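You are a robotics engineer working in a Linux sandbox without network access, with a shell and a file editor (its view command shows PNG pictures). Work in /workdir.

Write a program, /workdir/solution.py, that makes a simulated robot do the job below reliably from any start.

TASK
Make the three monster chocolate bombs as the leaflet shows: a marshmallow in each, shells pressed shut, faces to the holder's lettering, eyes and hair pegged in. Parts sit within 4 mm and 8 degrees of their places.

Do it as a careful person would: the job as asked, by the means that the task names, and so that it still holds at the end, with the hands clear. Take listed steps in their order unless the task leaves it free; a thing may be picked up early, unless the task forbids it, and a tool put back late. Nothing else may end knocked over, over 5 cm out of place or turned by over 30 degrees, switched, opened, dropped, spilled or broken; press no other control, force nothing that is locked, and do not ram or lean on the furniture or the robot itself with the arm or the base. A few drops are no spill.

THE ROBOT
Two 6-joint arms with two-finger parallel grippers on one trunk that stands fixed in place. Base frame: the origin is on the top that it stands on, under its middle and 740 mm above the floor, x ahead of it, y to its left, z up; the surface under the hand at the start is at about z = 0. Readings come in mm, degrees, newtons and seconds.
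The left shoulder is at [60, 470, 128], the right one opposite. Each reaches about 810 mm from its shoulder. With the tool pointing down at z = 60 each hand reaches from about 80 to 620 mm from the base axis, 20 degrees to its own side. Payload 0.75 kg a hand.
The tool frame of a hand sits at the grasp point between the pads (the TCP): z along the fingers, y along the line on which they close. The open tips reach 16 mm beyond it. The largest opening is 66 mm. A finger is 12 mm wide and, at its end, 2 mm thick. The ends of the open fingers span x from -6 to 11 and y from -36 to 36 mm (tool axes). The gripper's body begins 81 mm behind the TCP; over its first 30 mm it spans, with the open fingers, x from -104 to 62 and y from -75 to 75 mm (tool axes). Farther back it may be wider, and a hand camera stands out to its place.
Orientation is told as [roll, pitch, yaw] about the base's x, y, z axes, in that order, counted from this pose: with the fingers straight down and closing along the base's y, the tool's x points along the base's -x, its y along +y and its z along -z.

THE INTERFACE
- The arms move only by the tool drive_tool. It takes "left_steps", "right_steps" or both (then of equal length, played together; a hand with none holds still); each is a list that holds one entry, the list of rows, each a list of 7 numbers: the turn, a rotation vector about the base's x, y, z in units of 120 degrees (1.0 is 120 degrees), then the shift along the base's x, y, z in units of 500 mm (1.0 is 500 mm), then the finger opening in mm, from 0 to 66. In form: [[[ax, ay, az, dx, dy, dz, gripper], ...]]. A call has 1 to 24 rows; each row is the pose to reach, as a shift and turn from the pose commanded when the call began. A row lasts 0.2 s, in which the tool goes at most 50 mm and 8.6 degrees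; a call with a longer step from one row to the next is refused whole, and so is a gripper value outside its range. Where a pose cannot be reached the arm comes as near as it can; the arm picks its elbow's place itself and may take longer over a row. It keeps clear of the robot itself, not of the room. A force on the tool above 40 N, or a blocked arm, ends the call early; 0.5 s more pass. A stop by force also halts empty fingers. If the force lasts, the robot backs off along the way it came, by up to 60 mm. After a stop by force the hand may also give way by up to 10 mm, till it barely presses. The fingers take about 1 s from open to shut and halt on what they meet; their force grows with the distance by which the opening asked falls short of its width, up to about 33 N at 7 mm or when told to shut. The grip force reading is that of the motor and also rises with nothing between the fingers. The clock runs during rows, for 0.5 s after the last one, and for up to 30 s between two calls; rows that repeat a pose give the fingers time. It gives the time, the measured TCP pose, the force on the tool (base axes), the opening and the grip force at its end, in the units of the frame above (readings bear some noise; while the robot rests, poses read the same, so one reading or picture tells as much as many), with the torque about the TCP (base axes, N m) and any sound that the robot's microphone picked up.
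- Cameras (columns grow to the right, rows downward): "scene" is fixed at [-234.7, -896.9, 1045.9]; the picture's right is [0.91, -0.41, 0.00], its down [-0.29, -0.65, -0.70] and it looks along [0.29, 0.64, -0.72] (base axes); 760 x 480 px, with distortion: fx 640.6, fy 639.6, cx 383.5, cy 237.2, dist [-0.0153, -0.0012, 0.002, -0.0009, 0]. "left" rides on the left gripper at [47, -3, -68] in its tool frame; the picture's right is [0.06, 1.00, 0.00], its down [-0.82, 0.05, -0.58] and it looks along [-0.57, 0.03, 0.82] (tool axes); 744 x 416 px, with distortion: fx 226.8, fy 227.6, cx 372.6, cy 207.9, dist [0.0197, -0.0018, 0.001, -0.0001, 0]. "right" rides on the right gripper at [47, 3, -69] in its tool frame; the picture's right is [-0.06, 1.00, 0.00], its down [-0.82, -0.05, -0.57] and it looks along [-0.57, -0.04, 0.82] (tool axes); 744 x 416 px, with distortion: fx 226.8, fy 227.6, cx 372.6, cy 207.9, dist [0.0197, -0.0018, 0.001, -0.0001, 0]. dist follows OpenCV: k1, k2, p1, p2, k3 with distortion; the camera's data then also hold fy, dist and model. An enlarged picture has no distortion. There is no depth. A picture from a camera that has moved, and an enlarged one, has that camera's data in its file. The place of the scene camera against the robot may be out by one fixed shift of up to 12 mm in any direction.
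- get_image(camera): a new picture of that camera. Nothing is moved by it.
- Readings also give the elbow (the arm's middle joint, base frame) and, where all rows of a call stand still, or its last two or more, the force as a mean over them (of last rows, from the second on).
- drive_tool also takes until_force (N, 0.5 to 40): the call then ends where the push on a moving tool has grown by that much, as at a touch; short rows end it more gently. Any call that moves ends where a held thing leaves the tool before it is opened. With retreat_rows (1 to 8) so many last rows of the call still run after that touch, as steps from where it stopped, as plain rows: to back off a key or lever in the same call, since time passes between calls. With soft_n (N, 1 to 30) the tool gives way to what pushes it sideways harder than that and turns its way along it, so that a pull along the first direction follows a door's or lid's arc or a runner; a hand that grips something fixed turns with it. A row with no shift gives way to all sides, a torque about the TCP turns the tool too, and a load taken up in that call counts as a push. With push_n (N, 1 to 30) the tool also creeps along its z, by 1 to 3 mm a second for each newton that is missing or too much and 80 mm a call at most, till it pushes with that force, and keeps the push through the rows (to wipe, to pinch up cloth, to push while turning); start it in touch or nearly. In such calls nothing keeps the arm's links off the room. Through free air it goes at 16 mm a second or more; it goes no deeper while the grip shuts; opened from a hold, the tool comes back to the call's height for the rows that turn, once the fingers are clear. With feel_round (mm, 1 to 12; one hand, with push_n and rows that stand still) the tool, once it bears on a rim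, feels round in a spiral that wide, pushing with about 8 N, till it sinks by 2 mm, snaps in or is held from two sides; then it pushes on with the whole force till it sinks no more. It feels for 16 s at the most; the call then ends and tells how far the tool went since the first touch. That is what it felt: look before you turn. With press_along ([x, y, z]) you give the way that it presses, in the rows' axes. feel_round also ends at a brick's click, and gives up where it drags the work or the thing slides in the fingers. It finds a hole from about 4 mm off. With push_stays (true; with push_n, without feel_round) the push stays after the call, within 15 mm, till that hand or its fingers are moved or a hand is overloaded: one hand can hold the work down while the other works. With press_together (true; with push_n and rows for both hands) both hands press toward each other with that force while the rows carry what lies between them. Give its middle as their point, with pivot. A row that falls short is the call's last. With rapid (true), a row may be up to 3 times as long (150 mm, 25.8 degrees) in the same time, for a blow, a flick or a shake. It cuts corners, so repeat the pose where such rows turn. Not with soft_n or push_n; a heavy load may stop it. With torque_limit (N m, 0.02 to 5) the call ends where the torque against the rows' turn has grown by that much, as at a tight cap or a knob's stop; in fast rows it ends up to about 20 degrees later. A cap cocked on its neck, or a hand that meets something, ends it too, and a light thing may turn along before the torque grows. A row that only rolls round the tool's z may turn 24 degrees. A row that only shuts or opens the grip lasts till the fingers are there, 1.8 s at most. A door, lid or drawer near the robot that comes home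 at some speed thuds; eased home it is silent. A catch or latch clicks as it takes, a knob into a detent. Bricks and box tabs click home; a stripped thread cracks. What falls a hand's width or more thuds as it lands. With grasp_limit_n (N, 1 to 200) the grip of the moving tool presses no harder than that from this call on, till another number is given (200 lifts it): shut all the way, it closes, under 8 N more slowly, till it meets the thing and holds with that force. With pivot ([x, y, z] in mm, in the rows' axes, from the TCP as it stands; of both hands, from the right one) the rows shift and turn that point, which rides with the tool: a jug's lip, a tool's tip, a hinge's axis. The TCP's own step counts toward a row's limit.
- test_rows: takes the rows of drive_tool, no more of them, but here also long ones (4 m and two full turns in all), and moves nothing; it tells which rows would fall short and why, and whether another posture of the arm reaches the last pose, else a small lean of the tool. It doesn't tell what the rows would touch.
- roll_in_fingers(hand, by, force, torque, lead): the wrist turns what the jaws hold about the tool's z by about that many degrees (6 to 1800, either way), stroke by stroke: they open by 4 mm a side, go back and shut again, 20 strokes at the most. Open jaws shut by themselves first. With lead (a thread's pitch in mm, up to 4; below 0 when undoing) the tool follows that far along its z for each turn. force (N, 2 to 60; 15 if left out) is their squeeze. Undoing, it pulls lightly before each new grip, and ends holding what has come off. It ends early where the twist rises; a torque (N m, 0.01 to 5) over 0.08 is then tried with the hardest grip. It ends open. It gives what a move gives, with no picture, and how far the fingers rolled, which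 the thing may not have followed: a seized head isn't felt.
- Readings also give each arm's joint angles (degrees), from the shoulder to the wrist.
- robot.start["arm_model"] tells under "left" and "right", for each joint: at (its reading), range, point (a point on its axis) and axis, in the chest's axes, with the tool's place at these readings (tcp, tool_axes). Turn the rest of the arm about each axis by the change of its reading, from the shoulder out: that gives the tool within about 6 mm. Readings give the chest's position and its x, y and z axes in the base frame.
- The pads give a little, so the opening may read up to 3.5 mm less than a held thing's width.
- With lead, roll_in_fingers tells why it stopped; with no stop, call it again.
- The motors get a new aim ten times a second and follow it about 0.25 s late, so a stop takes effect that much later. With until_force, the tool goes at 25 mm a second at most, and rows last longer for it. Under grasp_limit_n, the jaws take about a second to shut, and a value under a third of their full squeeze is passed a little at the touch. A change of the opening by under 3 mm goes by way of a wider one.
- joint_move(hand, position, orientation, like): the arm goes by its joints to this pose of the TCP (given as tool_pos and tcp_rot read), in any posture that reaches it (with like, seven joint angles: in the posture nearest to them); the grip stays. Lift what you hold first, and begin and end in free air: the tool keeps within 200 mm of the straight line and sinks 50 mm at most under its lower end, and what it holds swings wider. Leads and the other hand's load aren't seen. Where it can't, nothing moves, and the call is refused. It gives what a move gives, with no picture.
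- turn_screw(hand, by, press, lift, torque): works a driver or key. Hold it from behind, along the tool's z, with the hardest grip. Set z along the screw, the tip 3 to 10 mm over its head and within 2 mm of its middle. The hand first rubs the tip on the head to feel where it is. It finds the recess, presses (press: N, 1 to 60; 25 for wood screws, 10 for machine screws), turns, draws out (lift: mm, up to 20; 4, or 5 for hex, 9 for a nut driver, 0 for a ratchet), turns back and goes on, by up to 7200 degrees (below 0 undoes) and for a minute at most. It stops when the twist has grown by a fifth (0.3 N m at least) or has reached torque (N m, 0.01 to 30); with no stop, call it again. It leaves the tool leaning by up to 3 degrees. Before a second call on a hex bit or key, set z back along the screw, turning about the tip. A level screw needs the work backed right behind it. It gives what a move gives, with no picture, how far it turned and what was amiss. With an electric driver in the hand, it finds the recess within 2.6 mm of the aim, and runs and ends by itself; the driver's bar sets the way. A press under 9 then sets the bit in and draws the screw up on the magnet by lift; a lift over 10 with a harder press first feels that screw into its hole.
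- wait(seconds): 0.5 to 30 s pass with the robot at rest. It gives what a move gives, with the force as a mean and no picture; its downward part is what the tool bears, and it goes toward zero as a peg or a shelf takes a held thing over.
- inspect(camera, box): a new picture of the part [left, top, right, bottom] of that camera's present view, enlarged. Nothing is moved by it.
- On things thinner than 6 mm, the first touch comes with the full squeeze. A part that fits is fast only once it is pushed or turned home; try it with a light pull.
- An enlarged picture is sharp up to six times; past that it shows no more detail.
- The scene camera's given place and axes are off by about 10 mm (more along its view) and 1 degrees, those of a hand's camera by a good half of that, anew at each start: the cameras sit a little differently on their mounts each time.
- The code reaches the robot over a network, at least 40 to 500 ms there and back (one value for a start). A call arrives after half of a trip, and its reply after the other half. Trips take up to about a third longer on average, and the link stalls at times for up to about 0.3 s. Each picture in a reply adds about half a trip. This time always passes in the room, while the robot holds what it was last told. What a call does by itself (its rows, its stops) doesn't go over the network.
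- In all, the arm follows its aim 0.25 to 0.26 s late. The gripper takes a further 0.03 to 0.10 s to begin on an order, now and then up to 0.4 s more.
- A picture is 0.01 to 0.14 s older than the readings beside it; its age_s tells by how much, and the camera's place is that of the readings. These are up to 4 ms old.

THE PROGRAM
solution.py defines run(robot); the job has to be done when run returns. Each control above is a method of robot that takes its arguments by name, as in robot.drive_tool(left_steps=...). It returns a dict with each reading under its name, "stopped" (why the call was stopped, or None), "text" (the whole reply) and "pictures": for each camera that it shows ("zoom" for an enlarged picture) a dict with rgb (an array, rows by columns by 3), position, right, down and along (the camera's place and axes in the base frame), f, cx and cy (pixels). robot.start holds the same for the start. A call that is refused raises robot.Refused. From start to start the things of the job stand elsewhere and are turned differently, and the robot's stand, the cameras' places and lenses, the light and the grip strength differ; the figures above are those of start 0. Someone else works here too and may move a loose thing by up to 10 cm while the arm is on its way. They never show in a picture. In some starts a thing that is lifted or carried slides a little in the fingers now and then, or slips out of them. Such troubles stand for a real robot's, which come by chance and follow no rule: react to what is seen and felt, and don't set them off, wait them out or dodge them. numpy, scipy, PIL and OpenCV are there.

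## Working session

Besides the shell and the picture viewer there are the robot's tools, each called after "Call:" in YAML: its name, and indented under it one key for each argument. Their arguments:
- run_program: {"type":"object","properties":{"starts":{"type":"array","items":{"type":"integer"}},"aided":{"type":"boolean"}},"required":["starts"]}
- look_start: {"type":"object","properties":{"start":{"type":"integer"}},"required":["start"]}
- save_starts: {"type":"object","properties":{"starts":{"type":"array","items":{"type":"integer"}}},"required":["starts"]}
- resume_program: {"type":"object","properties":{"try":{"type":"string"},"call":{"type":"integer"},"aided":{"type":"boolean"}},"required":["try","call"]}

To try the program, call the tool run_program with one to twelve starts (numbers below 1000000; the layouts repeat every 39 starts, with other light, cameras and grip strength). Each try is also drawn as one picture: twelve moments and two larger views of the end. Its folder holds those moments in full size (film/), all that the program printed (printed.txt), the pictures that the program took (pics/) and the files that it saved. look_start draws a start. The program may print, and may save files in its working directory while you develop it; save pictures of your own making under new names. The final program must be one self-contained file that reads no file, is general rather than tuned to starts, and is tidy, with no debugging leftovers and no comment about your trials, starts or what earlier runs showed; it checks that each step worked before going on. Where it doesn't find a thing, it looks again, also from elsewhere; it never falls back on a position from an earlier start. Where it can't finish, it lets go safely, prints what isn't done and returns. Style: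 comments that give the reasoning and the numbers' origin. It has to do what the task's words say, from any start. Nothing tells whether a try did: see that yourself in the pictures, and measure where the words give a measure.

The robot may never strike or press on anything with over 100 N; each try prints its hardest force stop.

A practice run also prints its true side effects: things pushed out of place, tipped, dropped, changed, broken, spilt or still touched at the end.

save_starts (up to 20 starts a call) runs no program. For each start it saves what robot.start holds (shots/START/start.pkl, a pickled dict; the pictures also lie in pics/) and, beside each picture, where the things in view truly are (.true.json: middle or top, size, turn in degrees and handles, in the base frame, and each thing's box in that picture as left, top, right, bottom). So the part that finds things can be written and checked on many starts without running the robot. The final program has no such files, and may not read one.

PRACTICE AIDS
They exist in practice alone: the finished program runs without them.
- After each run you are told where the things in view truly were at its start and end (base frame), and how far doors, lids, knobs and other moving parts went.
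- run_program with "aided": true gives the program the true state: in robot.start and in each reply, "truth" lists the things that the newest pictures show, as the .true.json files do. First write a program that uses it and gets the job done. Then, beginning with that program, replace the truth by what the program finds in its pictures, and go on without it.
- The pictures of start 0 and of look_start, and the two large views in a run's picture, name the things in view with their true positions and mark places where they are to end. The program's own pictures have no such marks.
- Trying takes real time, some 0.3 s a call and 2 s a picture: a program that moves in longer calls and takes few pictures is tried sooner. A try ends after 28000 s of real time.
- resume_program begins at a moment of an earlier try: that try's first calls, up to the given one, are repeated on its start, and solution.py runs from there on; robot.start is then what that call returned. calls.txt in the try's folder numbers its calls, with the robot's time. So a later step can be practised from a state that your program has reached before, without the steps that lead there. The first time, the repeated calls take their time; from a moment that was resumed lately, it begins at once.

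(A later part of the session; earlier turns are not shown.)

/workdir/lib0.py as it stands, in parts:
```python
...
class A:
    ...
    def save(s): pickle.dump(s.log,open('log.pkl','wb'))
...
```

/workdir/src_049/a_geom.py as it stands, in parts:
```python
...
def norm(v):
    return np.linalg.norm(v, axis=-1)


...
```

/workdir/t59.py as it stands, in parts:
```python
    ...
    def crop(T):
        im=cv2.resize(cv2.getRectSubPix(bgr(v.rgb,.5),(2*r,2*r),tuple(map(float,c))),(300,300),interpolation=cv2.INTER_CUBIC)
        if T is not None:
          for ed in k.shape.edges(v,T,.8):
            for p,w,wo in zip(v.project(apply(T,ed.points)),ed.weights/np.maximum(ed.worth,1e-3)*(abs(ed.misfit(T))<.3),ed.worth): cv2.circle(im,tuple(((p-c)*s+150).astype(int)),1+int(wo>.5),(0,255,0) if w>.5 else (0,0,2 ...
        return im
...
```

```bash
cd /workdir && ls runs/050_start182 runs/050_start182/film | head -40; cat runs/050_start182/printed.txt; cat t102.py; cat src/dev_log.py | head -120
```

```text
runs/050_start182:
calls.txt
film
film.png
pics
printed.txt
solution.py

runs/050_start182/film:
00_0s.png
01_35s.png
02_94s.png
03_138s.png
04_196s.png
05_303s.png
06_423s.png
07_655s.png
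08_769s.png
09_906s.png
10_1118s.png
11_1245s.png
Trouble: the green bottom shell is no longer where it was
Trouble: stopped in row 8 (left hand): the held thing left the tool; the commanded pose is now the measured one
All three bombs are made.
# last seen offsets of marshmallow and bowl in the holder's frame
from lv import *
allr=[]
for d in sorted(sum([glob.glob(f'runs/{p}*') for p in sys.argv[1:]],[])):
    try: E=events(d[5:])
    except: continue
    last={}; H=None
    for e in E:
        T=e.get('truth') if e['what']=='view' else None
        if not T: continue
        for h in T:
            if 'holder' in h['name']: H=shift([*h['centre'][:2],0])@turn(Z,h['yaw'])
        if H is None: continue
        for b in [t for t in T if 'bottom' in t['name'] and abs(t['centre'][2]-38)<2]:
            for m in [t for t in T if 'marsh' in t['name'] and abs(t['centre'][2]-45)<3 and norm(np.subtract(t['centre'],b['centre'])[:2])<15]:
                k=COLOURS.index(b['name'].split()[0]); c=apply(H,[CASES[k]])[0][:2]
                last.setdefault(k,[]).append((e['n'],np.subtract(m['centre'][:2],c),np.subtract(b['centre'][:2],c)))
    for k,v in last.items():
        n,m,b=v[-1]; allr.append((norm(m),norm(b),norm(m-b),d[5:],k,n,norm(v[0][1]),norm(v[0][1]-v[0][2])))
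allr.sort(reverse=True); print(len(allr))
for r in allr[:14]: print('mm %.1f bowl %.1f rel %.1f'%r[:3],*r[3:6],'first mm %.1f rel %.1f'%r[6:])
a=np.array([r[:3] for r in allr]); print(np.percentile(a,[50,75,90,97],axis=0).round(1))


# ================= development only =================
import builtins, pickle, time, traceback, os, json
np.set_printoptions(precision=2, suppress=True, linewidth=220)
class Tap:
    def __init__(s, robot):
        s.robot = robot; s.start = robot.start; s.Refused = robot.Refused; s.f = open('log.pkl', 'wb'); s.notes = open('notes.txt', 'w')
        s.n = 0; s.clock = robot.start.get('clock', 0); s.t0 = time.time(); s.truth = None; s.fit = 0; s.troubles = 0
    def say(s, *a): s.troubles += a[0] == 'TROUBLE'; builtins.print(f'[{s.n} {s.clock:.0f}s]', *a, file=s.notes, flush=True)
    def dump(s, **k): pickle.dump(dict(k, n=s.n), s.f); s.f.flush()
    def __getattr__(s, name):
        def call(**k):
            assert s.n < 1100 and s.troubles < 10, 'dev limit'
            r = getattr(s.robot, name)(**k); s.n += 1; s.clock = r.get('clock', s.clock); s.truth = r.get('truth'); s.reply = r
            if r.get('stopped'): s.say('STOPPED', r['stopped'][:200])
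            more = [l for l in r.get('text', '').split('\n') if l and name == 'drive_tool' and not l.startswith(('left_', 'right_', 'chest', 'clock', 'left joints', 'right joints', 'stops so', 'truth', 'stopped', 'clock'))]
            if more: s.say('TEXT', [m[:200] for m in more])
            return r
        return call
def desc(T): return f'{place(T).round(1)} tilt {angle(axis_of(T), Z):.1f}@{heading(axis_of(T)):.0f} yaw {heading(T[:3, 0]):.0f}'
def spy(owner, name, after=None, before=None):
    old = owner[name] if isinstance(owner, dict) else getattr(owner, name, None)
    if old is None: return
    def new(*a, **k):
        b = before(*a, **k) if before else None
        r = old(*a, **k)
        if after: after(r, b, *a, **k)
        return r
    owner.__setitem__(name, new) if isinstance(owner, dict) else setattr(owner, name, new)
ARM_KEYS = 'zero_error base mount told_mount finger_mount aim bias opening lead read gap'.split()
def state(job):
    W = job.world
    return dict(slabs={k: W.slabs.get(globals()[k]) for k in ('HOLDER', 'MAT', 'BOARD', 'LEAFLET')}, parts=[(p.kind.name, p.pose, p.shut) for p in W.parts],
                arms=[tuple(getattr(a, k) for k in ARM_KEYS) for a in job.arms], held=job.held and (W.parts.index(job.held), job.held.hold),
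                seats=[s.part and W.parts.index(s.part) for s in job.seats])
def restore(job, st):
    W = job.world; KN = {k.name: k for k in KINDS + OVERTURNED}
    W.slabs.update({globals()[k]: T for k, T in st['slabs'].items()}); W.parts[:] = [Part(KN[n], T) for n, T, _ in st['parts']]
    for p, e in zip(W.parts, st['parts']): p.shut = e[2]
    for a, vals in zip(job.arms, st['arms']): a.__dict__.update(zip(ARM_KEYS, vals))
    for s, i in zip(job.seats, st['seats']): s.part = None if i is None else W.parts[i]
def verdict(robot, say, rb):
    truth = robot.get_image(camera='scene').get('truth')
    if not truth: return
    h = next(t for t in truth if 'holder' in t['name']); H = shift([*h['centre'][:2], 0]) @ turn(Z, h['yaw']); worst = []; yaws = []
    def local(t): return apply(inverse(H), [t['centre']])[0]
    def near(name, p):
        c = [t for t in truth if name in t['name']]
        if not c: worst.append((0, 0, name + '?')); return np.array(p)
        t = min(c, key=lambda t: norm(local(t) - p)); worst.append((round(float(norm(local(t) - p)), 1), min(t.get('tilt') or 0, 180 - (t.get('tilt') or 0) if 'marsh' in name else 999), name)); return local(t)
    for colour, x in zip(COLOURS, (-85, 0, 85)):
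        near(colour + ' bottom', [x, 0, 38]); near('marsh', [x, 0, 45]); a, b, c = near('eye', [x + 9.5, -4.3, 78]), near('eye', [x - 9.5, -4.3, 78]), near('tuft', [x, 13.2, 81])
        yaws.append(int(round((heading(a - b) + wrap(heading(c - (a + b) / 2) - 90)) / 2)))
    text = f"VERDICT off {max(worst)[::2]} tilt {max(w[1] for w in worst)} yaws {yaws} unseen {sum('?' in w[2] for w in worst)} troubles {rb.troubles}"
    say(text); builtins.print(text)
real_run = run
def run(robot):
    rb = Tap(robot); say = rb.say; G = globals()
    if robot.start.get('clock', 0) > 1:
        path, n = open('/workdir/resume.txt').read().split(); f = open(f'/workdir/runs/{path}/log.pkl', 'rb'); rb.n = int(n)
        rb.start = pickle.load(f)['start']
        while True:
            e = pickle.load(f)
            if e['what'] == 'plan' and e['n'] == rb.n: break
        Job.calibrate = lambda job: restore(job, e['state']) or 1; stock = Job.take_stock
        Job.take_stock = lambda job, views, *a: views == 1 or stock(job, views, *a)
    rb.dump(what='start', start=rb.start)
    def on_look(v, b, job, arm, points=None):
        v.n = rb.n; rb.dump(what='view', hand=arm.hand, jpg=cv2.imencode('.jpg', v.rgb[..., ::-1], [1, 93, cv2.IMWRITE_JPEG_SAMPLING_FACTOR, cv2.IMWRITE_JPEG_SAMPLING_FACTOR_444])[1], f=v.f, centre=v.centre, read=v.read, gap=v.gap, zoom=points is not None, state=state(job), truth=rb.truth)
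        if rb.truth and points is not None and any(s.part for s in job.seats):
            say('      truth', *[f"{t['name'][:9]}{np.round(t['centre'], 1)} t{t.get('tilt')} y{t.get('yaw')};" for t in rb.truth if 'centre' in t and 'holder' not in t['name'] and norm(np.subtract(t['centre'], points.mean(0))[:2]) < 42])
    spy(Job, 'look', on_look)
    def on_drive(r, b, arm, postures, opening=None, pace=1.0, push=None, **k):
        rb.dump(what='drive', hand=arm.hand, before=b, goal=postures[-1] - arm.zero_error, aim=arm.aim, read=arm.read, sag=arm.sag(arm.read), pace=pace, push=push, force=arm.force, bias=arm.bias, ok=r)
        if push is not None: rb.pushes.append(f'{push}>{arm.above(arm.forward(postures[-1])):.1f}/{arm.force[2]:.0f}')
    rb.pushes = []
    spy(Arm, 'drive', on_drive, lambda arm, *a, **k: (arm.read, arm.aim))
    spy(Arm, 'nudge', lambda r, b, arm, miss: rb.dump(what='nudge', miss=miss, moved=apply(arm.pose, [TIP])[0] - b), lambda arm, miss: apply(arm.pose, [TIP])[0])
    spy(Arm, 'descend', lambda r, b, arm, T, *a, **k: say('   descend', rb.n - b, 'miss', arm.miss(T).round(1), 'rot', norm(rotation_between(arm.pose, T)).round(1), 'F', arm.force.round(0), *rb.pushes), lambda *a, **k: (rb.pushes.clear(), rb.n)[1])
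    spy(Arm, 'bear_down', lambda r, b, arm, T, f: say('   bear', f, 'miss', arm.miss(T).round(1), 'gap', arm.gap, *rb.pushes, 'SNAP' * arm.snapped), lambda *a, **k: rb.pushes.clear())
    spy(G, 'covered', lambda r, b, seat, view: say('   covered', seat.kind.name, r))
    spy(G, 'upright_in', lambda r, b, seat, view: r or say('   upright', seat.kind.name, r))
    spy(Arm, 'grip', lambda r, b, arm, o, **k: o or say('   grip', arm.gap))
    spy(G, 'find_mount', lambda r, b, arm, v: say('mount', arm.hand, round(r, 2), place(arm.mount) - place(arm.told_mount)))
    spy(Job, 'calibrate', lambda r, b, job: say('calibrated', [a.zero_error for a in job.arms], *[desc(T) for T in job.world.slabs.values()]))
    spy(G, 'find_spots', lambda r, b, *a, **k: say('spots', *[f'{s.family}{s.point[:2].astype(int)}{s.strength:.2f}' for s in r]))
    def on_id(r, b, kinds, point, views, *a):
        family = kinds[0].family
        say(' id', family, point.round(), len(views), *[f'{k.name}/{angle(axis_of(T), Z):.0f}:{s + k.usual:.2f}' for s, k, T in r[:3]]); rb.dump(what='identify', family=family, point=point, views=[v.n for v in views], result=[(s, k.name, T) for s, k, T in r])
    spy(G, 'identify', on_id)
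    spy(Job, 'examine', lambda r, b, job, spot: [say('  ->', r.kind.name, r.centre.round(1), desc(r.pose).split('] ')[1]) for r in job.world.parts[b:]], lambda job, spot: len(job.world.parts))
    def on_fit(r, b, shape, T, views, *a, **k):
        rb.fit = r[1]; rb.last = r[0]
        if shape in (HOLDER, BOARD) and (len(views) > 1 or views[0].f > 240): say('   slab', round(r[1], 2), 'moved', twist_between(T, r[0]).round(1)); rb.dump(what='slab', kind='HOLDER' if shape is HOLDER else 'BOARD', prior=T, pose=r[0], view=views[0].n, score=r[1])
    spy(G, 'fit', on_fit)
    def on_refit(r, b, kind, T, view, *a, **k):
        names = [f.name for f in traceback.extract_stack()]
        if 'follow' in names and kind.faced and getattr(rb, 'followed', 0) == view.n:
            if r[1] > rb.best + 0.03: rb.best = r[1]; log_fit('cocked', kind, T, *r, view)
            return
        if 'follow' in names and kind.faced: rb.followed = view.n; rb.best = r[1]
        if 'check_hold' not in names: log_fit('follow' if 'follow' in names else 'hang' if 'lifts_bomb' in names else 'base', kind, T, *r, view)
        else: rb.holds.append(r)
    def log_fit(who, kind, T, found, score, view, more=''):
        say('  ', who, kind.name[:12], round(score, 2), 'ok' if sound(kind, score) else 'BAD', more, 'moved', twist_between(T, found).round(1), desc(found)); rb.dump(what=who, kind=kind.name, prior=T, pose=found, view=view.n, score=score)
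    spy(G, 'refit', on_refit); rb.holds = []
    def on_hold(r, b, part, view):
        log_fit('hold', part.kind, view.tool @ b, view.tool @ part.hold, max(rb.fit, rb.holds[0][1]), view, f'gap {view.gap}'); rb.holds.clear()
    spy(G, 'check_hold', on_hold, lambda part, view: part.hold)
    def on_plan(leg, b, job, goal):
        T = leg.part.pose @ leg.grasp
        say('PLAN', goal.kind.name, leg.part.centre.round(), f'tilt {angle(axis_of(leg.part.pose), Z):.0f} cost {leg.cost:.1f}', leg.arm.hand, f'lean {angle(axis_of(T), -Z):.0f}', 'to goal' if leg.seat is goal else 'via', desc(leg.seat.pose), f'{time.process_time() - b:.1f}s')
    spy(Job, 'plan', on_plan, lambda job, goal: (rb.dump(what='plan', state=state(job)), time.process_time())[1])
    G['print'] = lambda *a: (say('TROUBLE' if a[0] == 'Trouble:' else 'RESULT', *[str(x)[:170] + (' CRASH ' + traceback.format_exc()[-700:] if isinstance(x, Exception) and not isinstance(x, Trouble) else '') for x in a[a[0] == 'Trouble:':]]), a[0] == 'Trouble:' or builtins.print(a[0][:90]))
    for name in ('put_back', 'search_all', 'find_slab', 'settle_doubt', 'straighten', 'recheck', 'lifts_bomb', 'search_seats'): spy(Job, name, None, lambda *a, name=name: say('DO', name))
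    if 'experiment' in G: experiment(rb)
    try:
        real_run(rb)
    except Exception:
```

View /workdir/runs/050_start182/film.png

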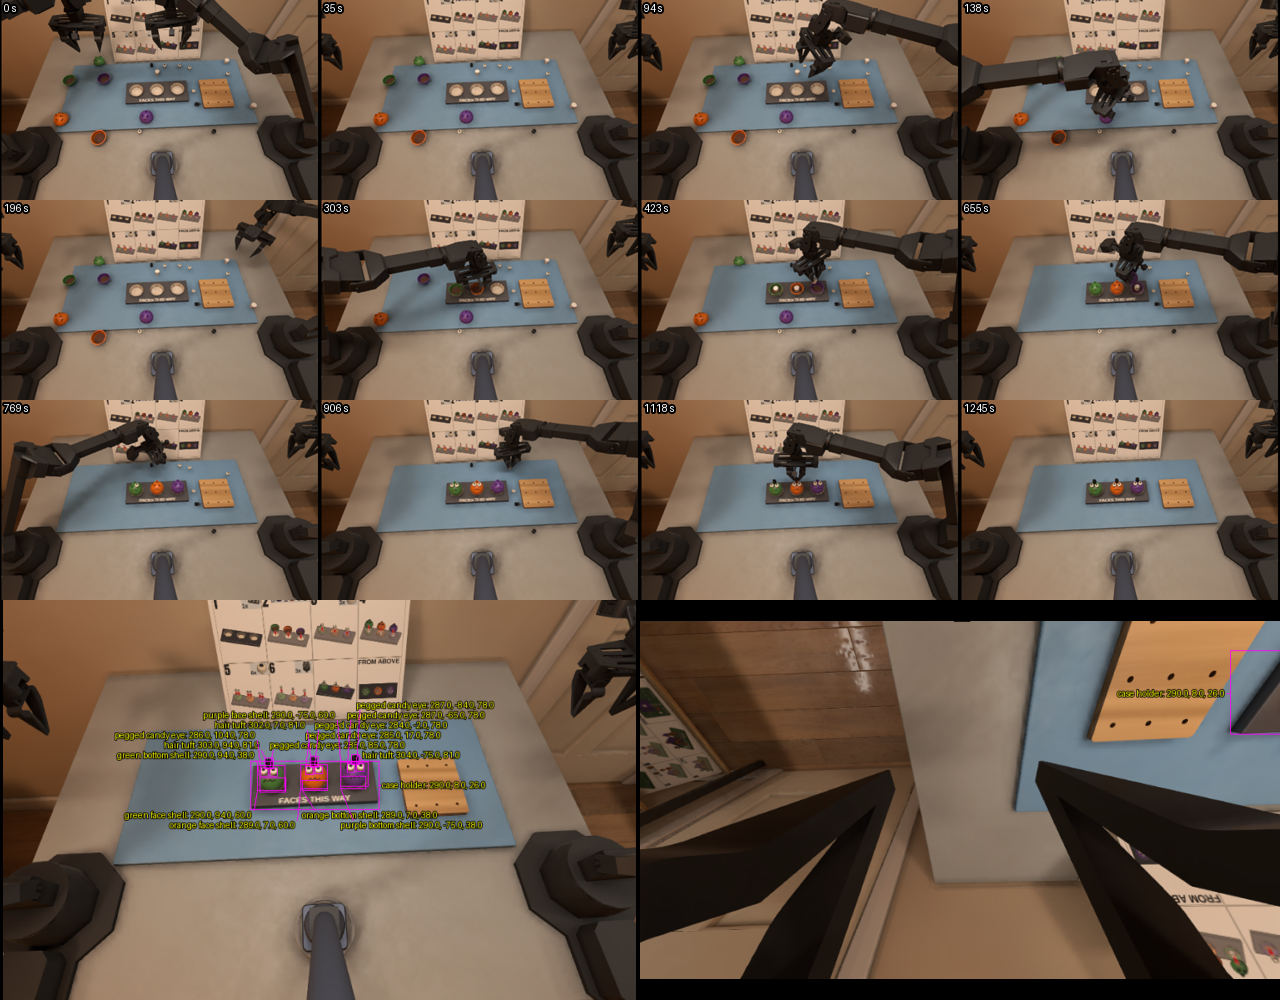

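```bash
cd /workdir && cat > meas.py <<'EOF'
# end states as the run replies tell them: holder (x,y,yaw); bowls g,o,p; eyes; tufts; face yaws
import numpy as np, sys
def check(name, holder, bowls, eyes, tufts, yaws, fz=(60,60,60)):
    a=np.radians(holder[2]); R=np.array([[np.cos(a),np.sin(a)],[-np.sin(a),np.cos(a)]])
    loc=lambda p:(np.array(p,float)-holder[:2])@R.T
    b=max(np.linalg.norm(loc(p)-[x,0]) for p,x in zip(bowls,(-85,0,85)))
    e=max(min(np.linalg.norm(loc(p)-[x+s,-4.3]) for p in eyes) for x in(-85,0,85) for s in(-9.5,9.5))
    t=max(min(np.linalg.norm(loc(p)-[x,13.2]) for p in tufts) for x in(-85,0,85))
    print(name,f'shells {b:.1f} eyes {e:.1f} tufts {t:.1f} yaw {max(abs(y-holder[2]) for y in yaws)}')
EOF
cat > m050.py <<'EOF'
from meas import check
H=(290,8,-90)
check(182,H,[(290,94),(289,7),(290,-75)],[(285,85),(285,17),(286,104),(284,-2),(287,-65),(287,-84)],[(303,94),(304,-75),(302,7)],[-92,-91,-90])
check(183,H,[(290,93),(289,7),(289,-78)],[(286,103),(285,16),(285,-88),(285,-69),(285,84),(285,-2)],[(302,6),(303,-79),(303,93)],[-92,-91,-90])
check(184,(340,8,-90),[(339,94),(340,10),(340,-77)],[(335,84),(335,103),(337,0),(336,-68),(336,19),(336,-87)],[(354,-77),(353,93),(354,10)],[-90,-89,-89])
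check(185,(302,-69,-6),[(217,-61),(302,-70),(387,-79)],[(207,-65),(292,-73),(378,-82),(226,-66),(396,-85),(311,-75)],[(218,-48),(303,-57),(388,-66)],[-6,-5,-5])
check(186,H,[(290,92),(290,8),(289,-76)],[(286,-1),(286,83),(285,-86),(287,18),(286,102),(285,-67)],[(304,7),(304,92),(302,-76)],[-91,-91,-90])
check(187,H,[(290,92),(291,9),(291,-78)],[(286,-87),(287,-1),(287,-68),(286,18),(285,82),(285,101)],[(304,-78),(303,92),(304,9)],[-90,-87,-92])
check(188,(340,8,-90),[(339,93),(339,8),(339,-78)],[(336,103),(336,-68),(335,84),(334,18),(334,-1),(336,-87)],[(353,93),(352,8),(353,-78)],[-91,-91,-90])
check(189,H,[(290,91),(290,9),(289,-79)],[(286,-1),(284,-70),(284,-88),(286,18),(285,101),(286,82)],[(302,-79),(304,9),(303,92)],[-88,-90,-89])
check(190,H,[(289,93),(291,8),(289,-76)],[(284,102),(285,-67),(285,-86),(287,-2),(287,17),(286,83)],[(302,93),(302,-76),(305,7)],[-87,-90,-92])
check(191,H,[(289,94),(289,7),(289,-78)],[(285,85),(285,-3),(285,-88),(285,-69),(284,16),(284,104)],[(302,-78),(302,7),(302,94)],[-88,-87,-89])
EOF
python3 m050.py; ls runs/050_start182/pics | wc -l; ls runs/050_start182/pics | head; head -5 runs/050_start182/calls.txt; python3 - <<'EOF'
from PIL import Image
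import glob
ims=[Image.open(sorted(glob.glob(f'/workdir/runs/050_start{s}/film/*.png'))[-1]) for s in range(182,192)]
print(ims[0].size)
W,H=ims[0].size
out=Image.new('RGB',(4*400,3*250))
for i,im in enumerate(ims):
    out.paste(im.crop((W*.3,H*.25,W*.75,H*.65)).resize((400,250),Image.LANCZOS),(i%4*400,i//4*250))
out.save('/workdir/v/ends050.png')
EOF
```

```text
182 shells 2.0 eyes 2.8 tufts 2.2 yaw 2
183 shells 1.4 eyes 1.7 tufts 2.3 yaw 2
184 shells 2.0 eyes 2.0 tufts 2.2 yaw 1
185 shells 1.2 eyes 1.9 tufts 1.3 yaw 1
186 shells 1.4 eyes 1.4 tufts 1.6 yaw 1
187 shells 1.4 eyes 1.7 tufts 1.3 yaw 3
188 shells 1.4 eyes 1.8 tufts 1.2 yaw 1
189 shells 2.2 eyes 3.0 tufts 2.3 yaw 2
190 shells 1.4 eyes 1.8 tufts 2.1 yaw 3
191 shells 1.4 eyes 2.3 tufts 1.6 yaw 3
304
000_left.json
000_left.png
000_right.json
000_right.png
000_scene.json
000_scene.png
004_left.json
004_left.png
006_zoom.json
006_zoom.png
1 3.4 s drive_tool
2 6.4 s drive_tool
3 6.5 s get_image
4 8.4 s drive_tool
5 8.6 s inspect
(640, 400)
```

View /workdir/v/ends050.png

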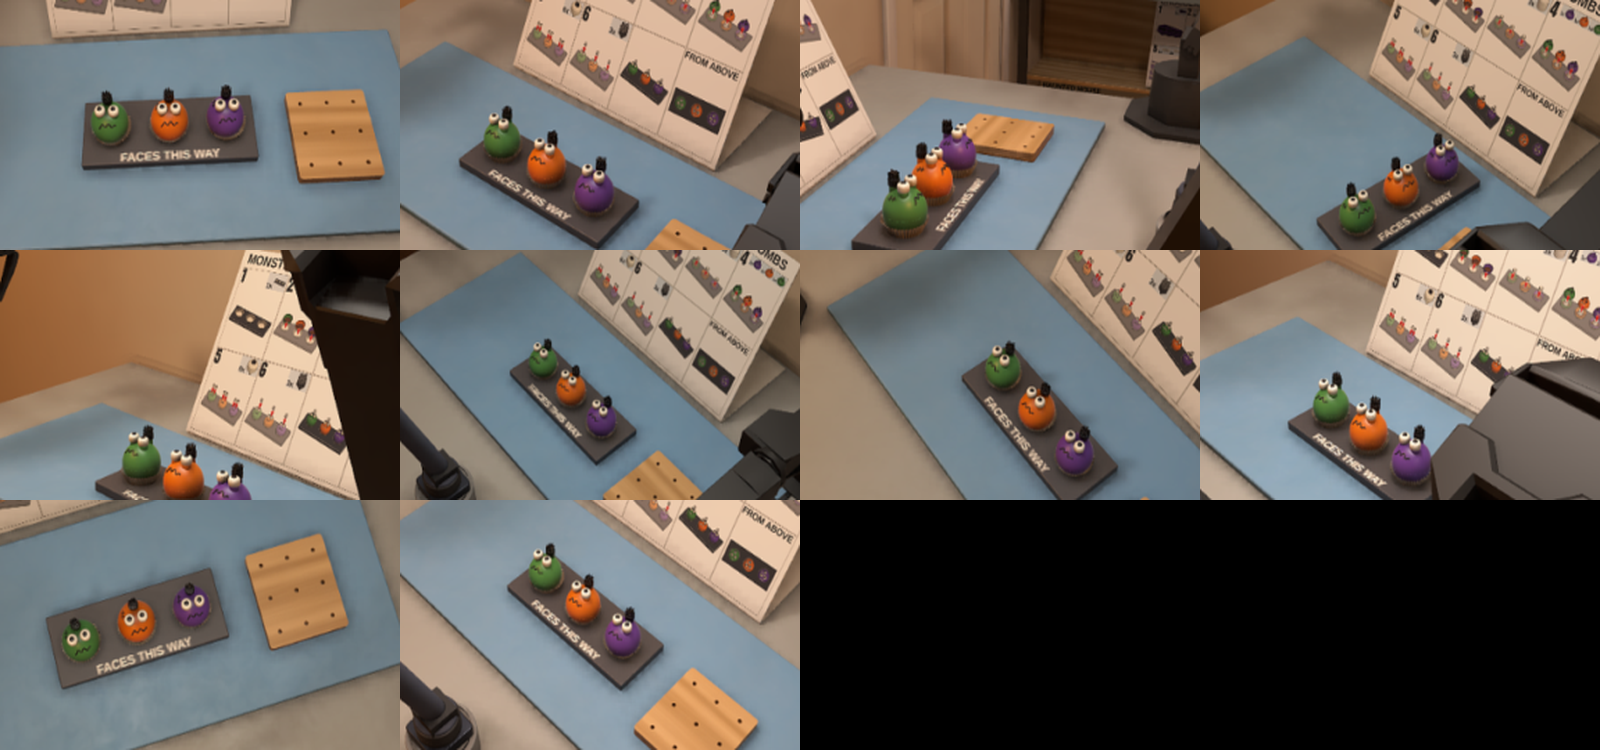

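```bash
cd /workdir && sed -n 520,1000p solution.py
```

```text
class Shape:
    """A thing as convex pieces, which give its outline, and marks drawn on it.

    A mark is (polyline, channel, weight, facing): seen from where facing points, the line runs
    clockwise round the area that is the stronger in that channel. With no facing it lies on a
    ball about the origin. A weight, and the trust in the outline, may be a function of the
    points and the camera's place.
    """

    def __init__(self, pieces, channel, spacing, marks=(), trust=1.0):
        self.pieces, self.channel, self.spacing, self.marks = pieces, channel, spacing, marks
        self.trust = trust
        self.points = np.concatenate(pieces)

    def outline(self, view, T):
        hulls = [piece[cv2.convexHull(np.float32(view.project(apply(T, piece))), returnPoints=False)[:, 0]]
                 for piece in self.pieces]
        corners = [view.project(apply(T, hull)) for hull in hulls]
        found = []
        for i, hull in enumerate(hulls):
            points, outward = along_line(view, T, np.r_[hull, hull[:1]], self.spacing)
            pixels, free = view.project(apply(T, points)), np.ones(len(points), bool)
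            for other in corners[:i] + corners[i + 1:]:
                sides = unit(np.roll(other, -1, 0) - other)[:, ::-1] * [1, -1]
                free &= ((pixels[:, None] - other) * sides).sum(2).max(1) > 2
            found.append((points[free], outward[free]))
        return [np.concatenate(part) for part in zip(*found)]

    def lines(self, view, T):
        """The edges that this view should show: points, outward normals, weights and channel."""
        eye = apply(inverse(T), [place(view.pose)])[0]
        found = [(*self.outline(view, T), self.trust, self.channel)]
        for line, channel, weight, facing in self.marks:
            spacing = min(self.spacing, norm(np.diff(line, axis=0)).sum() / 20)
            points, outward = along_line(view, T, line, spacing)
            seen = angle(points if facing is None else facing, eye - points) < 72
            if seen.any():
                found.append((points[seen], outward[seen], weight, channel))
        return [(points, outward, weight(points, eye) if callable(weight) else np.full(len(points), weight), channel)
                for points, outward, weight, channel in found]

    def edges(self, view, T, reach):
        return [Edges(view, T, *line, reach) for line in self.lines(view, T)]


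def fit(shape, T, views, reaches, spread, prior=None, slack=0.0):
    """Pull pose T onto the edges in the views. Returns the pose and the share of edges that agree.

    spread is how far the pose may plausibly lie from the prior (three shifts and three turns in
    base axes, or a 6 x 6 covariance). Each view before the last may be off by slack mm.
    """
    prior = T if prior is None else prior
    count = 6 + 3 * (len(views) - 1)
    stiffness = np.eye(count) / max(slack, 0.01) ** 2
    stiffness[:6, :6] = np.diag(1 / np.square(spread)) if np.ndim(spread) == 1 else np.linalg.inv(spread)
    offsets, agreement = np.zeros((len(views), 3)), 0.0
    for reach in reaches:
        found = [(i, edges) for i, view in enumerate(views) for edges in shape.edges(view, shift(offsets[i]) @ T, reach)]
        weights, worth = (np.concatenate([getattr(edges, name) for _, edges in found]) for name in ('weights', 'worth'))
        if weights.sum() < 6:
            return T, 0.0
        for _ in range(4):
            misfit = np.concatenate([edges.misfit(shift(offsets[i]) @ T) for i, edges in found])
            rows = []
            for i, edges in found:
                normals = edges.planes @ edges.view.pose[:3, :3].T
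                rows.append(np.c_[leverage(edges.points @ T[:3, :3].T, normals), np.kron(np.eye(len(views))[i, :-1], normals)])
            J = np.concatenate(rows)
            # An edge point is good to about 0.25 mm; those far from the rest count little.
            pull = weights / (1 + (misfit / (0.3 * reach)) ** 2) / (0.25**2 + (0.2 * reach) ** 2)
            state = np.r_[twist_between(prior, T), offsets[:-1].ravel()]
            step = -np.linalg.solve(J.T @ (J * pull[:, None]) + stiffness, J.T @ (pull * misfit) + stiffness @ state)
            T = nudged(T, step[:6])
            offsets[:-1] += step[6:].reshape(-1, 3)
        agreement = (weights / (1 + (misfit / (0.35 * reach)) ** 4)).sum() / worth.sum()
    return T, agreement


def contrast(shape, T, view, shifts, width):
    """For each shift of pose T: how strongly the picture steps across the model's edges.

    Returns the sum over the edge points in view and their count; width is the tolerance in mm.
    """
    total, count = np.zeros((2, len(shifts)))
    for points, outward, weights, channel in shape.lines(view, T):
        world = apply(T, points)
        across = outward * (width * view.f / np.maximum(view.local(world)[:, 2:], 15))
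        pixels = view.project(world + shifts[:, None])
        shown = weights * np.minimum(*(sample(view.clear, pixels + k * across, cv2.INTER_NEAREST) for k in (-1, 1)))
        step = step_between(*(view.channel(channel, pixels + k * across) for k in (-1, 1)), channel)
        total, count = total + (np.tanh(step / 0.25) * shown).sum(1), count + shown.sum(1)
    return np.array([total, count])


# ---------------------------------------------------------------- the things, as measured from pictures

MAT_TOP = 12.0
SHELL = 27.5
CASE_PITCH = 85.0
# The leaflet's order, from the left as one reads the holder's lettering.
COLOURS = ('green', 'orange', 'purple')


def box(length, width, low, high):
    return grid([-length / 2, length / 2], [-width / 2, width / 2], [low, high])


def lathe(*profile, count=48, centre=(0, 0)):
    """Points of a round piece from its (radius, height) profile."""
    return np.concatenate([ring(radius, height, count, centre) for radius, height in profile])


def circle(radius, height, centre=(0, 0)):
    """A closed line round a disc that faces up."""
    points = ring(radius, height, 48, centre)[::-1]
    return np.r_[points, points[:1]]


def slab(length, width, height, channel, spacing, marks=()):
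    """A flat box, matched by its top. An edge with a side wall in view is the less sure one."""
    half = np.array([length, width]) / 2

    def trust(points, eye):
        on_edge = abs(points[:, :2]) > half - 0.01
        wall_shows = (on_edge & (np.sign(points[:, :2]) * eye[:2] > half)).any(1)
        return np.where(wall_shows, 0.15, 1.0)
    shape = Shape([box(length, width, 0, 0)], channel, spacing, marks, trust=trust)
    shape.size = np.array([length, width, height])
    return shape


# Holder: origin on top of its plate, x along the cases, the lettering on the -y side.
CASES = np.array([k * CASE_PITCH * X for k in (-1, 0, 1)])
HOLDER = slab(259.5, 99.3, 12, WARM, 7)
LETTERING = box(156, 19, 0, 0) - 41.5 * Y
BOARD_HOLES = grid([-48.2, 0, 48.2], [-42, 0, 42], [0])
BOARD = slab(137, 125.5, 13, WARM, 7, [(circle(2.5, 0, hole), DARK, 1.0, Z) for hole in BOARD_HOLES])
MAT = slab(327.3, 777.5, MAT_TOP, BLUE, 20)
# The leaflet is an A3 sheet that leans back; its origin is the middle of its lower edge.
LEAFLET_LEAN = turn(Y, -61) @ shift([148.5, 0, 0])
LEAFLET = slab(297, 420, 6, LIGHT, 12)

# Parts: z runs along the axis as in the finished bomb. The origin is the foot, for a face its equator.
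PEG_LENGTH = 8.0
PEG = lathe((1.2, 0), (2.5, 2), (2.5, 8), count=16)
EYE = Shape([lathe((7.1, 8), (7.45, 8.5), (7.45, 15), (5.5, 17)), PEG], ANY, 1.0,
            [(circle(3.5, 17.1), DARK, 1.0, Z)])


def side_on(eye):
    """0 for a tuft seen from above, where its glossy cup mirrors the ground; 1 from 45 degrees on."""
    return np.clip((angle(eye, Z) - 25) / 20, 0, 1)


def tuft_outline(points, eye):
    """The hair is ragged, and the cup's lower edge shows only from the side."""
    return np.select([points[:, 2] > 15.5, points[:, 2] < 14], [0.4, 0.1 + 0.9 * side_on(eye)], 1.0)


def tuft_rim(points, eye):
    """From above, the cup's dark rim shows on the side where no hair hides it."""
    return (points[:, :2] @ eye[:2] > 0) * (1 - side_on(eye))


TUFT = Shape([lathe((7.35, 8), (7.35, 15.3)), lathe((5.9, 15.3), (6.4, 22.6)), PEG], DARK, 1.0,
             [(circle(7.1, 15.3), DARK, tuft_rim, Z)], tuft_outline)
MARSHMALLOW = Shape([lathe((9.2, 0), (10.5, 1.4), (10.9, 7), (10.9, 13), (10.5, 18.6), (9.2, 20))], ANY, 1.3)

BOWL_HEIGHT = 23.0
LIP = 5.0
# Where the pegs go, from a face's origin with x toward its mouth: two eyes and the hair.
SOCKETS = np.array([[4.3, 9.5, 28.4], [4.3, -9.5, 28.4], [-13.2, 0, 28.4]])


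def on_dome(x, y):
    """The middle of a line of icing on a face, given as seen from above."""
    return np.c_[x, y, np.sqrt((SHELL + 0.8) ** 2 - x**2 - y**2)]


def stroke(line, half_width, weight):
    """The two edges of a dark line on a face, as marks."""
    side = half_width * unit(np.cross(np.gradient(line, axis=0), line))
    return [(edge, DARK, weight, None) for edge in (line - side, (line + side)[::-1])]


MOUTH = on_dome(18.76 - 1.5 * np.cos(np.linspace(0, 5 * np.pi, 41)), np.linspace(11, -11, 41))
SCAR = on_dome(np.linspace(-13.9, -1.9, 9), np.linspace(-15.5, -18.5, 9))
STITCHES = [on_dome(np.linspace(x, x - 1.25, 4), np.linspace(y, y - 4.5, 4)) for x, y in ((-9.6, -14.45), (-4.55, -15.6))]


def dome(sign, height):
    return lathe(*[(np.sqrt(SHELL**2 - h**2), sign * h) for h in height * np.sin(np.radians(np.arange(0, 91, 7.5)))], count=72)


def bowl_shape(colour):
    return Shape([dome(-1, BOWL_HEIGHT) + BOWL_HEIGHT * Z], TINTS[colour], 2.5,
                 [(circle(24.5, BOWL_HEIGHT), DARK, 0.5, Z)])


def face_shape(colour):
    bosses = [lathe((5.6, 20), (5.6, z), count=24, centre=(x, y)) for x, y, z in SOCKETS]
    icing = stroke(MOUTH, 0.9, 1.0) + stroke(SCAR, 0.7, 0.6) + [mark for line in STITCHES for mark in stroke(line, 0.65, 0.15)]
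    return Shape([dome(1, SHELL), *bosses], TINTS[colour], 2.5, icing)


def hollow_shape(colour):
    """A face seen from below: the lip that fits into the bottom shell rings its dark hollow."""
    return Shape([dome(1, SHELL), lathe((22.4, 0), (22.4, -5.5))], TINTS[colour], 2.5, [(circle(20.6, -5.5)[::-1], DARK, 1.0, -Z)])


DOMES = {colour: Shape([dome(1, SHELL)], TINTS[colour], 2.5) for colour in COLOURS}


def solid(radius, low, high, centre=(0, 0), hollow=0.0, rounding=0.0):
    """An upright cylinder, tube or ball for the clearance checks."""
    inner = hollow or -radius
    return np.array([*centre, (low + high) / 2, (radius + inner) / 2, (radius - inner) / 2, (high - low) / 2, rounding])


class Kind:
    """What the program knows of one sort of part.

    family is what it looks like from afar; rests are the tilts at which it can lie, steady those
    at which it may be put down. grip gives the height at which the fingers cross its axis when
    they come from above it, at 45, 90 and 135 degrees, and from its foot; force is the squeeze.
    usual is the share of its edges that agree in a sound match.
    """

    def __init__(self, name, family, shape, width, solids, rests, grip, force):
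        self.name, self.family, self.shape, self.width, self.solids = name, family, shape, width, solids
        self.rests, self.grip, self.force = rests, grip, force
        self.stands_for, self.rights_at = self, None
        self.faced = name.endswith('face shell')
        self.pegged, self.slim = shape in (EYE, TUFT), family not in COLOURS
        self.steady = [tilt for tilt in rests if tilt in ((90,) if self.pegged else (0, 90, 180))]
        self.usual = 0.7 if shape is TUFT else 0.78 if self.faced else 0.85
        self.foot, self.top = min(s[2] - s[5] for s in solids), shape.points[:, 2].max()
        self.middle = (self.foot + self.top) / 2 * Z
        self.bounds = lathe((width / 2 + 2, self.foot - 1), (width / 2 + 2, self.top + 1), count=12)

    def overturned(self, shape, rests, grip, rights_at):
        """The kind that stands for this one while it lies upside down; let go at the tilt rights_at, it falls upright."""
        kind = Kind(self.name + ', upside down,', self.family, shape, self.width, self.solids, rests, grip, self.force)
        kind.stands_for, kind.rights_at, kind.usual = self, rights_at, 0.85 if self.faced else 0.95
        return kind


EYES = Kind('eye', 'white', EYE, 15, [solid(7.5, 8, 18), solid(2.5, 0, 8)],
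            (0, 52, 90, 123, 180), (11.7, 13.5, 11.5, 10, 12), 30)
TUFTS = Kind('hair tuft', 'dark', TUFT, 15, [solid(7.5, 8, 23), solid(2.5, 0, 8)],
             (0, 52, 90, 180), (11.7, 13.5, 12.5, 12, 13), 30)
MARSHMALLOWS = Kind('marshmallow', 'white', MARSHMALLOW, 22, [solid(11, 0, 20)], (0, 90), (14, 14, 10, 6, 6), 10)
BOWLS = {colour: Kind(colour + ' bottom shell', colour, bowl_shape(colour), 55,
                      [solid(SHELL, 12, BOWL_HEIGHT, hollow=24), solid(24, 0, 12, hollow=18), solid(18, 0, 6)],
                      (0, 20, 35), (21, 24, 20, 20, 20), 12) for colour in COLOURS}
FACES = {colour: Kind(colour + ' face shell', colour, face_shape(colour), 55,
                      [solid(0, 0, 0, rounding=SHELL), solid(24, -LIP, 0)] + [solid(5.7, 20, z, (x, y)) for x, y, z in SOCKETS],
                      (0,), (0.8, 3, 4, 4, 4), 12) for colour in COLOURS}
KINDS = [*BOWLS.values(), MARSHMALLOWS, *FACES.values(), EYES, TUFTS]
# A shell that has fallen may lie upside down. A face's weight acts about 14 mm above its rim, so
# it rights itself from up to 63 degrees; a bottom shell rolls upright from more than 90.
OVERTURNED = ([FACES[colour].overturned(hollow_shape(colour), (143, 180), (2,) * 5, 57) for colour in COLOURS]
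              + [BOWLS[colour].overturned(bowl_shape(colour), (180,), (15, 15, 15, 15, 18), 75) for colour in COLOURS])


# ---------------------------------------------------------------- calibration

def finger_edges(view, reach):
    """The outline of both fingers' ends, matched in an enlarged picture."""
    end, back = finger_section(0, view.gap), finger_section(34, view.gap)
    outline = np.array([back[2], end[2], end[0], end[1], back[1]])
    found = []
    for line in (outline, outline[::-1] * [1, -1, 1]):
        points, outward = along_line(view, view.tool, line, 1.6)
        found.append(Edges(view, view.tool, points, outward, np.ones(len(points)), DARK, reach, mask=view.filled))
    return found


def find_mount(arm, views):
    """Find the camera's true place on the hand from the fingers, seen at two openings."""
    def pull(mount, reaches):
        for reach in reaches:
            arm.mount = mount
            for view in views:
                view.locate()
            found = [edges for view in views for edges in finger_edges(view, reach)]

            def misfits(twist):
                camera = nudged(mount, twist)
                away = rotation_between(arm.told_mount, camera)
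                return np.concatenate([e.misfit(np.eye(4), camera) * e.weights for e in found] + [0.2 * away])
            result = least_squares(misfits, np.zeros(6), loss='cauchy', f_scale=0.15 * reach)
            mount = nudged(mount, result.x)
        weights = np.concatenate([edges.weights for edges in found])
        return mount, np.mean(weights * (abs(result.fun[:-3]) < 0.15))

    # The mount can be 15 mm off, beyond the reach of the edge search: try shifts for contrast first.
    shifts = grid(*[np.arange(-18, 18.1, 1.5)] * 3)
    contrast = np.zeros(len(shifts))
    for view in views:
        end, back = finger_section(0, view.gap), finger_section(20, view.gap)
        rim = np.array([back[2], (back[2] + end[2]) / 2, end[2], end[0], (end[1] + back[1]) / 2, back[1]])
        away = np.array([[-1, -1, 0], [-1, -1, 0], [0, -1, 0.3], [1, -0.5, 1], [1.5, 1, 0], [1.5, 1, 0]])
        for side in (1, -1):
            outer, inner = (view.values(LIGHT, apply(view.tool, (rim + k * away) * [1, side, 1] - shifts[:, None]))
                            for k in (1.2, -1.2))
            contrast += np.clip((outer - inner) * (inner > 0), -0.2, 0.5).sum(1)
    arm.mount, agreement = pull(shift(shifts[np.argmax(contrast)]) @ arm.mount, (3, 2, 1.2, 0.7, 0.5))
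    arm.finger_mount = arm.mount
    for view in views:
        view.locate()
    return agreement


def holder_score(view, T):
    """How much each of the poses T looks like a dark plate with three pale cases on the blue mat."""
    plate = np.r_[grid([-122, -42, 42, 122], [-25, 0, 25], [0]), grid([-120, -100, 100, 120], [-42, 42], [0])]
    floors = np.concatenate([ring(13, 0, 4, centre) for centre in CASES])
    around = np.r_[grid(np.arange(-120, 121, 40), [-60, 60], [-6]), grid([-140, 140], [-35, 0, 35], [-6])]
    light, blue, shares = [], [], []
    for points in (plate, floors, around):
        pixels = view.project(apply(T, points))
        shown = sample(view.clear, pixels, cv2.INTER_NEAREST)
        shares.append(shown.mean(1))
        for means, channel in ((light, LIGHT), (blue, BLUE)):
            means.append((view.channel(channel, pixels) * shown).sum(1) / np.maximum(shown.sum(1), 1))
    share = np.min(shares, 0)
    return share * (share > 0.4) * (np.minimum(light[1] - light[0], 1) + 2 * (blue[2] - np.maximum(blue[0], blue[1])))


def flat_poses(T, shifts, turns):
    """T moved along the table and turned about the vertical, in all combinations."""
    steps = grid(shifts[0], shifts[1], [0], turns)
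    return shift(place(T) + steps[:, :3]) @ turn(Z, steps[:, 3] + heading(T[:3, 0]))


def match_holder(view, T):
    """The holder's edges in a view whose camera may still be some cm off; None if they are not there."""
    poses = flat_poses(T, [np.arange(-48, 49, 4)] * 2, np.arange(-12, 13, 3))
    scores = holder_score(view, poses)
    T, agreement = fit(HOLDER, poses[scores.argmax()], [view], (10, 6, 4, 2, 1.5), [20, 20, 10, 3, 3, 5])
    edges = HOLDER.edges(view, T, 1.5)[0]
    return edges if scores.max() > 0.4 and agreement > 0.7 and edges.weights.sum() > 25 else None


def adjust(arms, poses, matches, reach):
    """Fit the arms' errors and the places of the slabs in poses to matches, a list of (shape, Edges).

    An arm has six zero errors and six each for base and mount; a slab has x, y and yaw.
    The spreads say how large each may plausibly be.
    """
    shapes = list(poses)
    spread = np.concatenate([[2.5] * 6 + [1.5] * 3 + [0.4] * 3 + [0.25] * 3 + [0.15] * 3] * len(arms) + [[50, 50, 20]] * len(shapes))
    for _ in range(4):
        normal = np.diag(1 / spread**2)
        errors = [np.r_[arm.zero_error, twist_between(arm.told.base, arm.base), twist_between(arm.finger_mount, arm.mount)]
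                  for arm in arms]
        slope = normal @ np.r_[np.ravel(errors), np.zeros(3 * len(shapes))]
        for shape, edges in matches:
            view, T, arm = edges.view, poses[shape], edges.view.arm
            q = view.read + arm.zero_error
            tool = arm.forward(q)
            camera = tool @ arm.mount
            points, normals = apply(T, edges.points), edges.planes @ camera[:3, :3].T
            at_camera, at_base, at_slab = (leverage(points - place(F), normals) for F in (camera, arm.base, T))
            J = np.zeros((len(points), len(spread)))
            first, last = 18 * arms.index(arm), 18 * len(arms) + 3 * shapes.index(shape)
            J[:, first:first + 18] = -np.c_[at_camera @ arm.jacobian(q, place(camera)), at_base,
                                            at_camera @ np.kron(np.eye(2), tool[:3, :3])]
            J[:, last:last + 3] = at_slab[:, [0, 1, 5]]
            # Edges are found to half a pixel, so the far ones tell less.
            grain = 0.3 + norm(points - place(camera)) / 450
            misfit = edges.misfit(T, camera)
            pull = edges.weights / (1 + (misfit / (reach * grain)) ** 2) / grain**2
            normal, slope = normal + J.T @ (J * pull[:, None]), slope + J.T @ (pull * misfit)
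        steps = -np.linalg.solve(normal, slope)
        for arm, (zero, base, mount) in zip(arms, steps[:18 * len(arms)].reshape(-1, 3, 6)):
            arm.zero_error, arm.base, arm.mount = arm.zero_error + zero, nudged(arm.base, base), nudged(arm.mount, mount)
        for shape, (x, y, yaw) in zip(shapes, steps[18 * len(arms):].reshape(-1, 3)):
            poses[shape] = nudged(poses[shape], np.array([x, y, 0, 0, 0, yaw]))


def tighten(arms, poses, views, reaches):
    """Match all slabs in all views and adjust, with an ever shorter reach."""
    for reach in reaches:
        for view in views:
            view.locate()
        matches = [(shape, shape.edges(view, T, reach)[0]) for shape, T in poses.items() for view in views]
        adjust(arms, poses, [match for match in matches if match[1].weights.sum() > 4], reach / 3)
    for view in views:
        view.locate()


def search(shape, T, views, shifts, turns, width, pivot=(0, 0, 0)):
    """The best of the poses T, shifted along the table and turned about the vertical, and its score."""
    shifts = grid(*shifts, [0])
    poses = [nudged(T @ shift(pivot), np.r_[0, 0, 0, 0, 0, yaw]) @ shift(np.negative(pivot)) for yaw in turns]
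    sums = np.array([sum(contrast(shape, pose, view, shifts, width) for view in views) for pose in poses])
    scores = sums[:, 0] / np.maximum(sums[:, 1], 0.5 * sums[:, 1].max() + 1)
    i, k = np.unravel_index(scores.argmax(), scores.shape)
    return shift(shifts[k]) @ poses[i], scores.max()


def find_board(mat, views):
    """The wooden board is the one large warm patch on the blue mat; its edges and holes then tell the rest."""
    xs, ys = np.arange(-150, 151, 10), np.arange(-370, 371, 10)
    points = apply(mat, grid(xs, ys, [BOARD.size[2]]))
    shown = np.array([view.sees(points) * (angle(place(view.pose) - points, Z) < 60) for view in views])
    warmth = (np.array([view.values(WARM, points) for view in views]) * shown).sum(0) / (shown.sum(0) + 0.01)
    middle = points[cv2.blur(warmth.reshape(len(xs), len(ys)), (11, 11), borderType=cv2.BORDER_CONSTANT).argmax()]
    T, _ = search(BOARD, shift(middle), views[::2], [np.arange(-20, 21, 5)] * 2, np.arange(-90, 90, 5), 5)
    return search(BOARD, T, views[::2], [np.arange(-6, 7, 2)] * 2, grid([0, 90], np.arange(-4, 5, 2)).sum(1), 2.5)[0]


def lettering_forward(T, views):
    """The holder's pose, turned round if need be so that its white lettering lies on the -y side."""
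    strips = apply(T @ turn(Z, [0, 180]), grid(np.arange(-72, 73, 2), np.arange(-47, -36, 2), [0]))
    lead = 0
    for view in views:
        shown = view.sees(strips).all(0) * (angle(place(view.pose) - place(T), Z) < 35)
        lead += np.subtract(*view.values(LIGHT, strips))[shown].sum()
    return T if lead > 0 else T @ turn(Z, 180)


# ---------------------------------------------------------------- the room

class Part:
    """A part and where it is. hold is its pose in the tool frame while a hand carries it."""

    def __init__(self, kind, pose):
        self.kind, self.pose, self.hold = kind, pose, None
        self.shut = False

    @property
    def centre(self):
        return apply(self.pose, [self.kind.middle])[0]

    @property
    def bottom(self):
        return apply(self.pose, self.kind.shape.points)[:, 2].min()

    @property
    def span(self):
        """Its size along the line on which the fingers close."""
        return np.ptp(apply(self.hold, self.kind.shape.points)[:, 1])


def outside(excess):
    """Signed distance from a box, given by how far a point lies beyond each pair of its walls."""
    return norm(np.maximum(excess, 0)) + np.minimum(excess.max(-1), 0)


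def distance_to(solids, local):
    return np.min([outside(np.c_[abs(norm(local[:, :2] - (x, y)) - radius) - wide, abs(local[:, 2] - z) - high]) - rounding
                   for x, y, z, radius, wide, high, rounding in solids], 0)


# The robot's shoulders and middle pole, as wide as its own guard takes them (mapped with test_rows).
ROBOT = [solid(r, 0, h, (60, y)) for y in (-470, 470) for r, h in ((120, 92), (72, 200))] + [solid(58, 0, 66), solid(36, 0, 400)]
PAPER_CASES = [solid(29.5, 0, 16, centre[:2], hollow=25) for centre in CASES]
# The part of the table that the arms can reach.
TABLE = np.array([[20, -540], [590, 540]])


class World:
    """Where the flat things (slabs) and the parts are known to be.

    spots are places yet to be examined; mishaps are tool poses at which something went wrong.
    """

    def __init__(self):
        self.slabs, self.parts, self.spots, self.mishaps = {}, [], [], []

    def floor(self, points):
        """Height of whatever flat top lies under these points."""
        height = np.zeros(np.shape(points)[:-1])
        for shape in (MAT, BOARD, HOLDER):
            T = self.slabs[shape]
            height[(abs(apply(inverse(T), points)[..., :2]) < shape.size[:2] / 2).all(-1)] = T[2, 3]
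        return height
```

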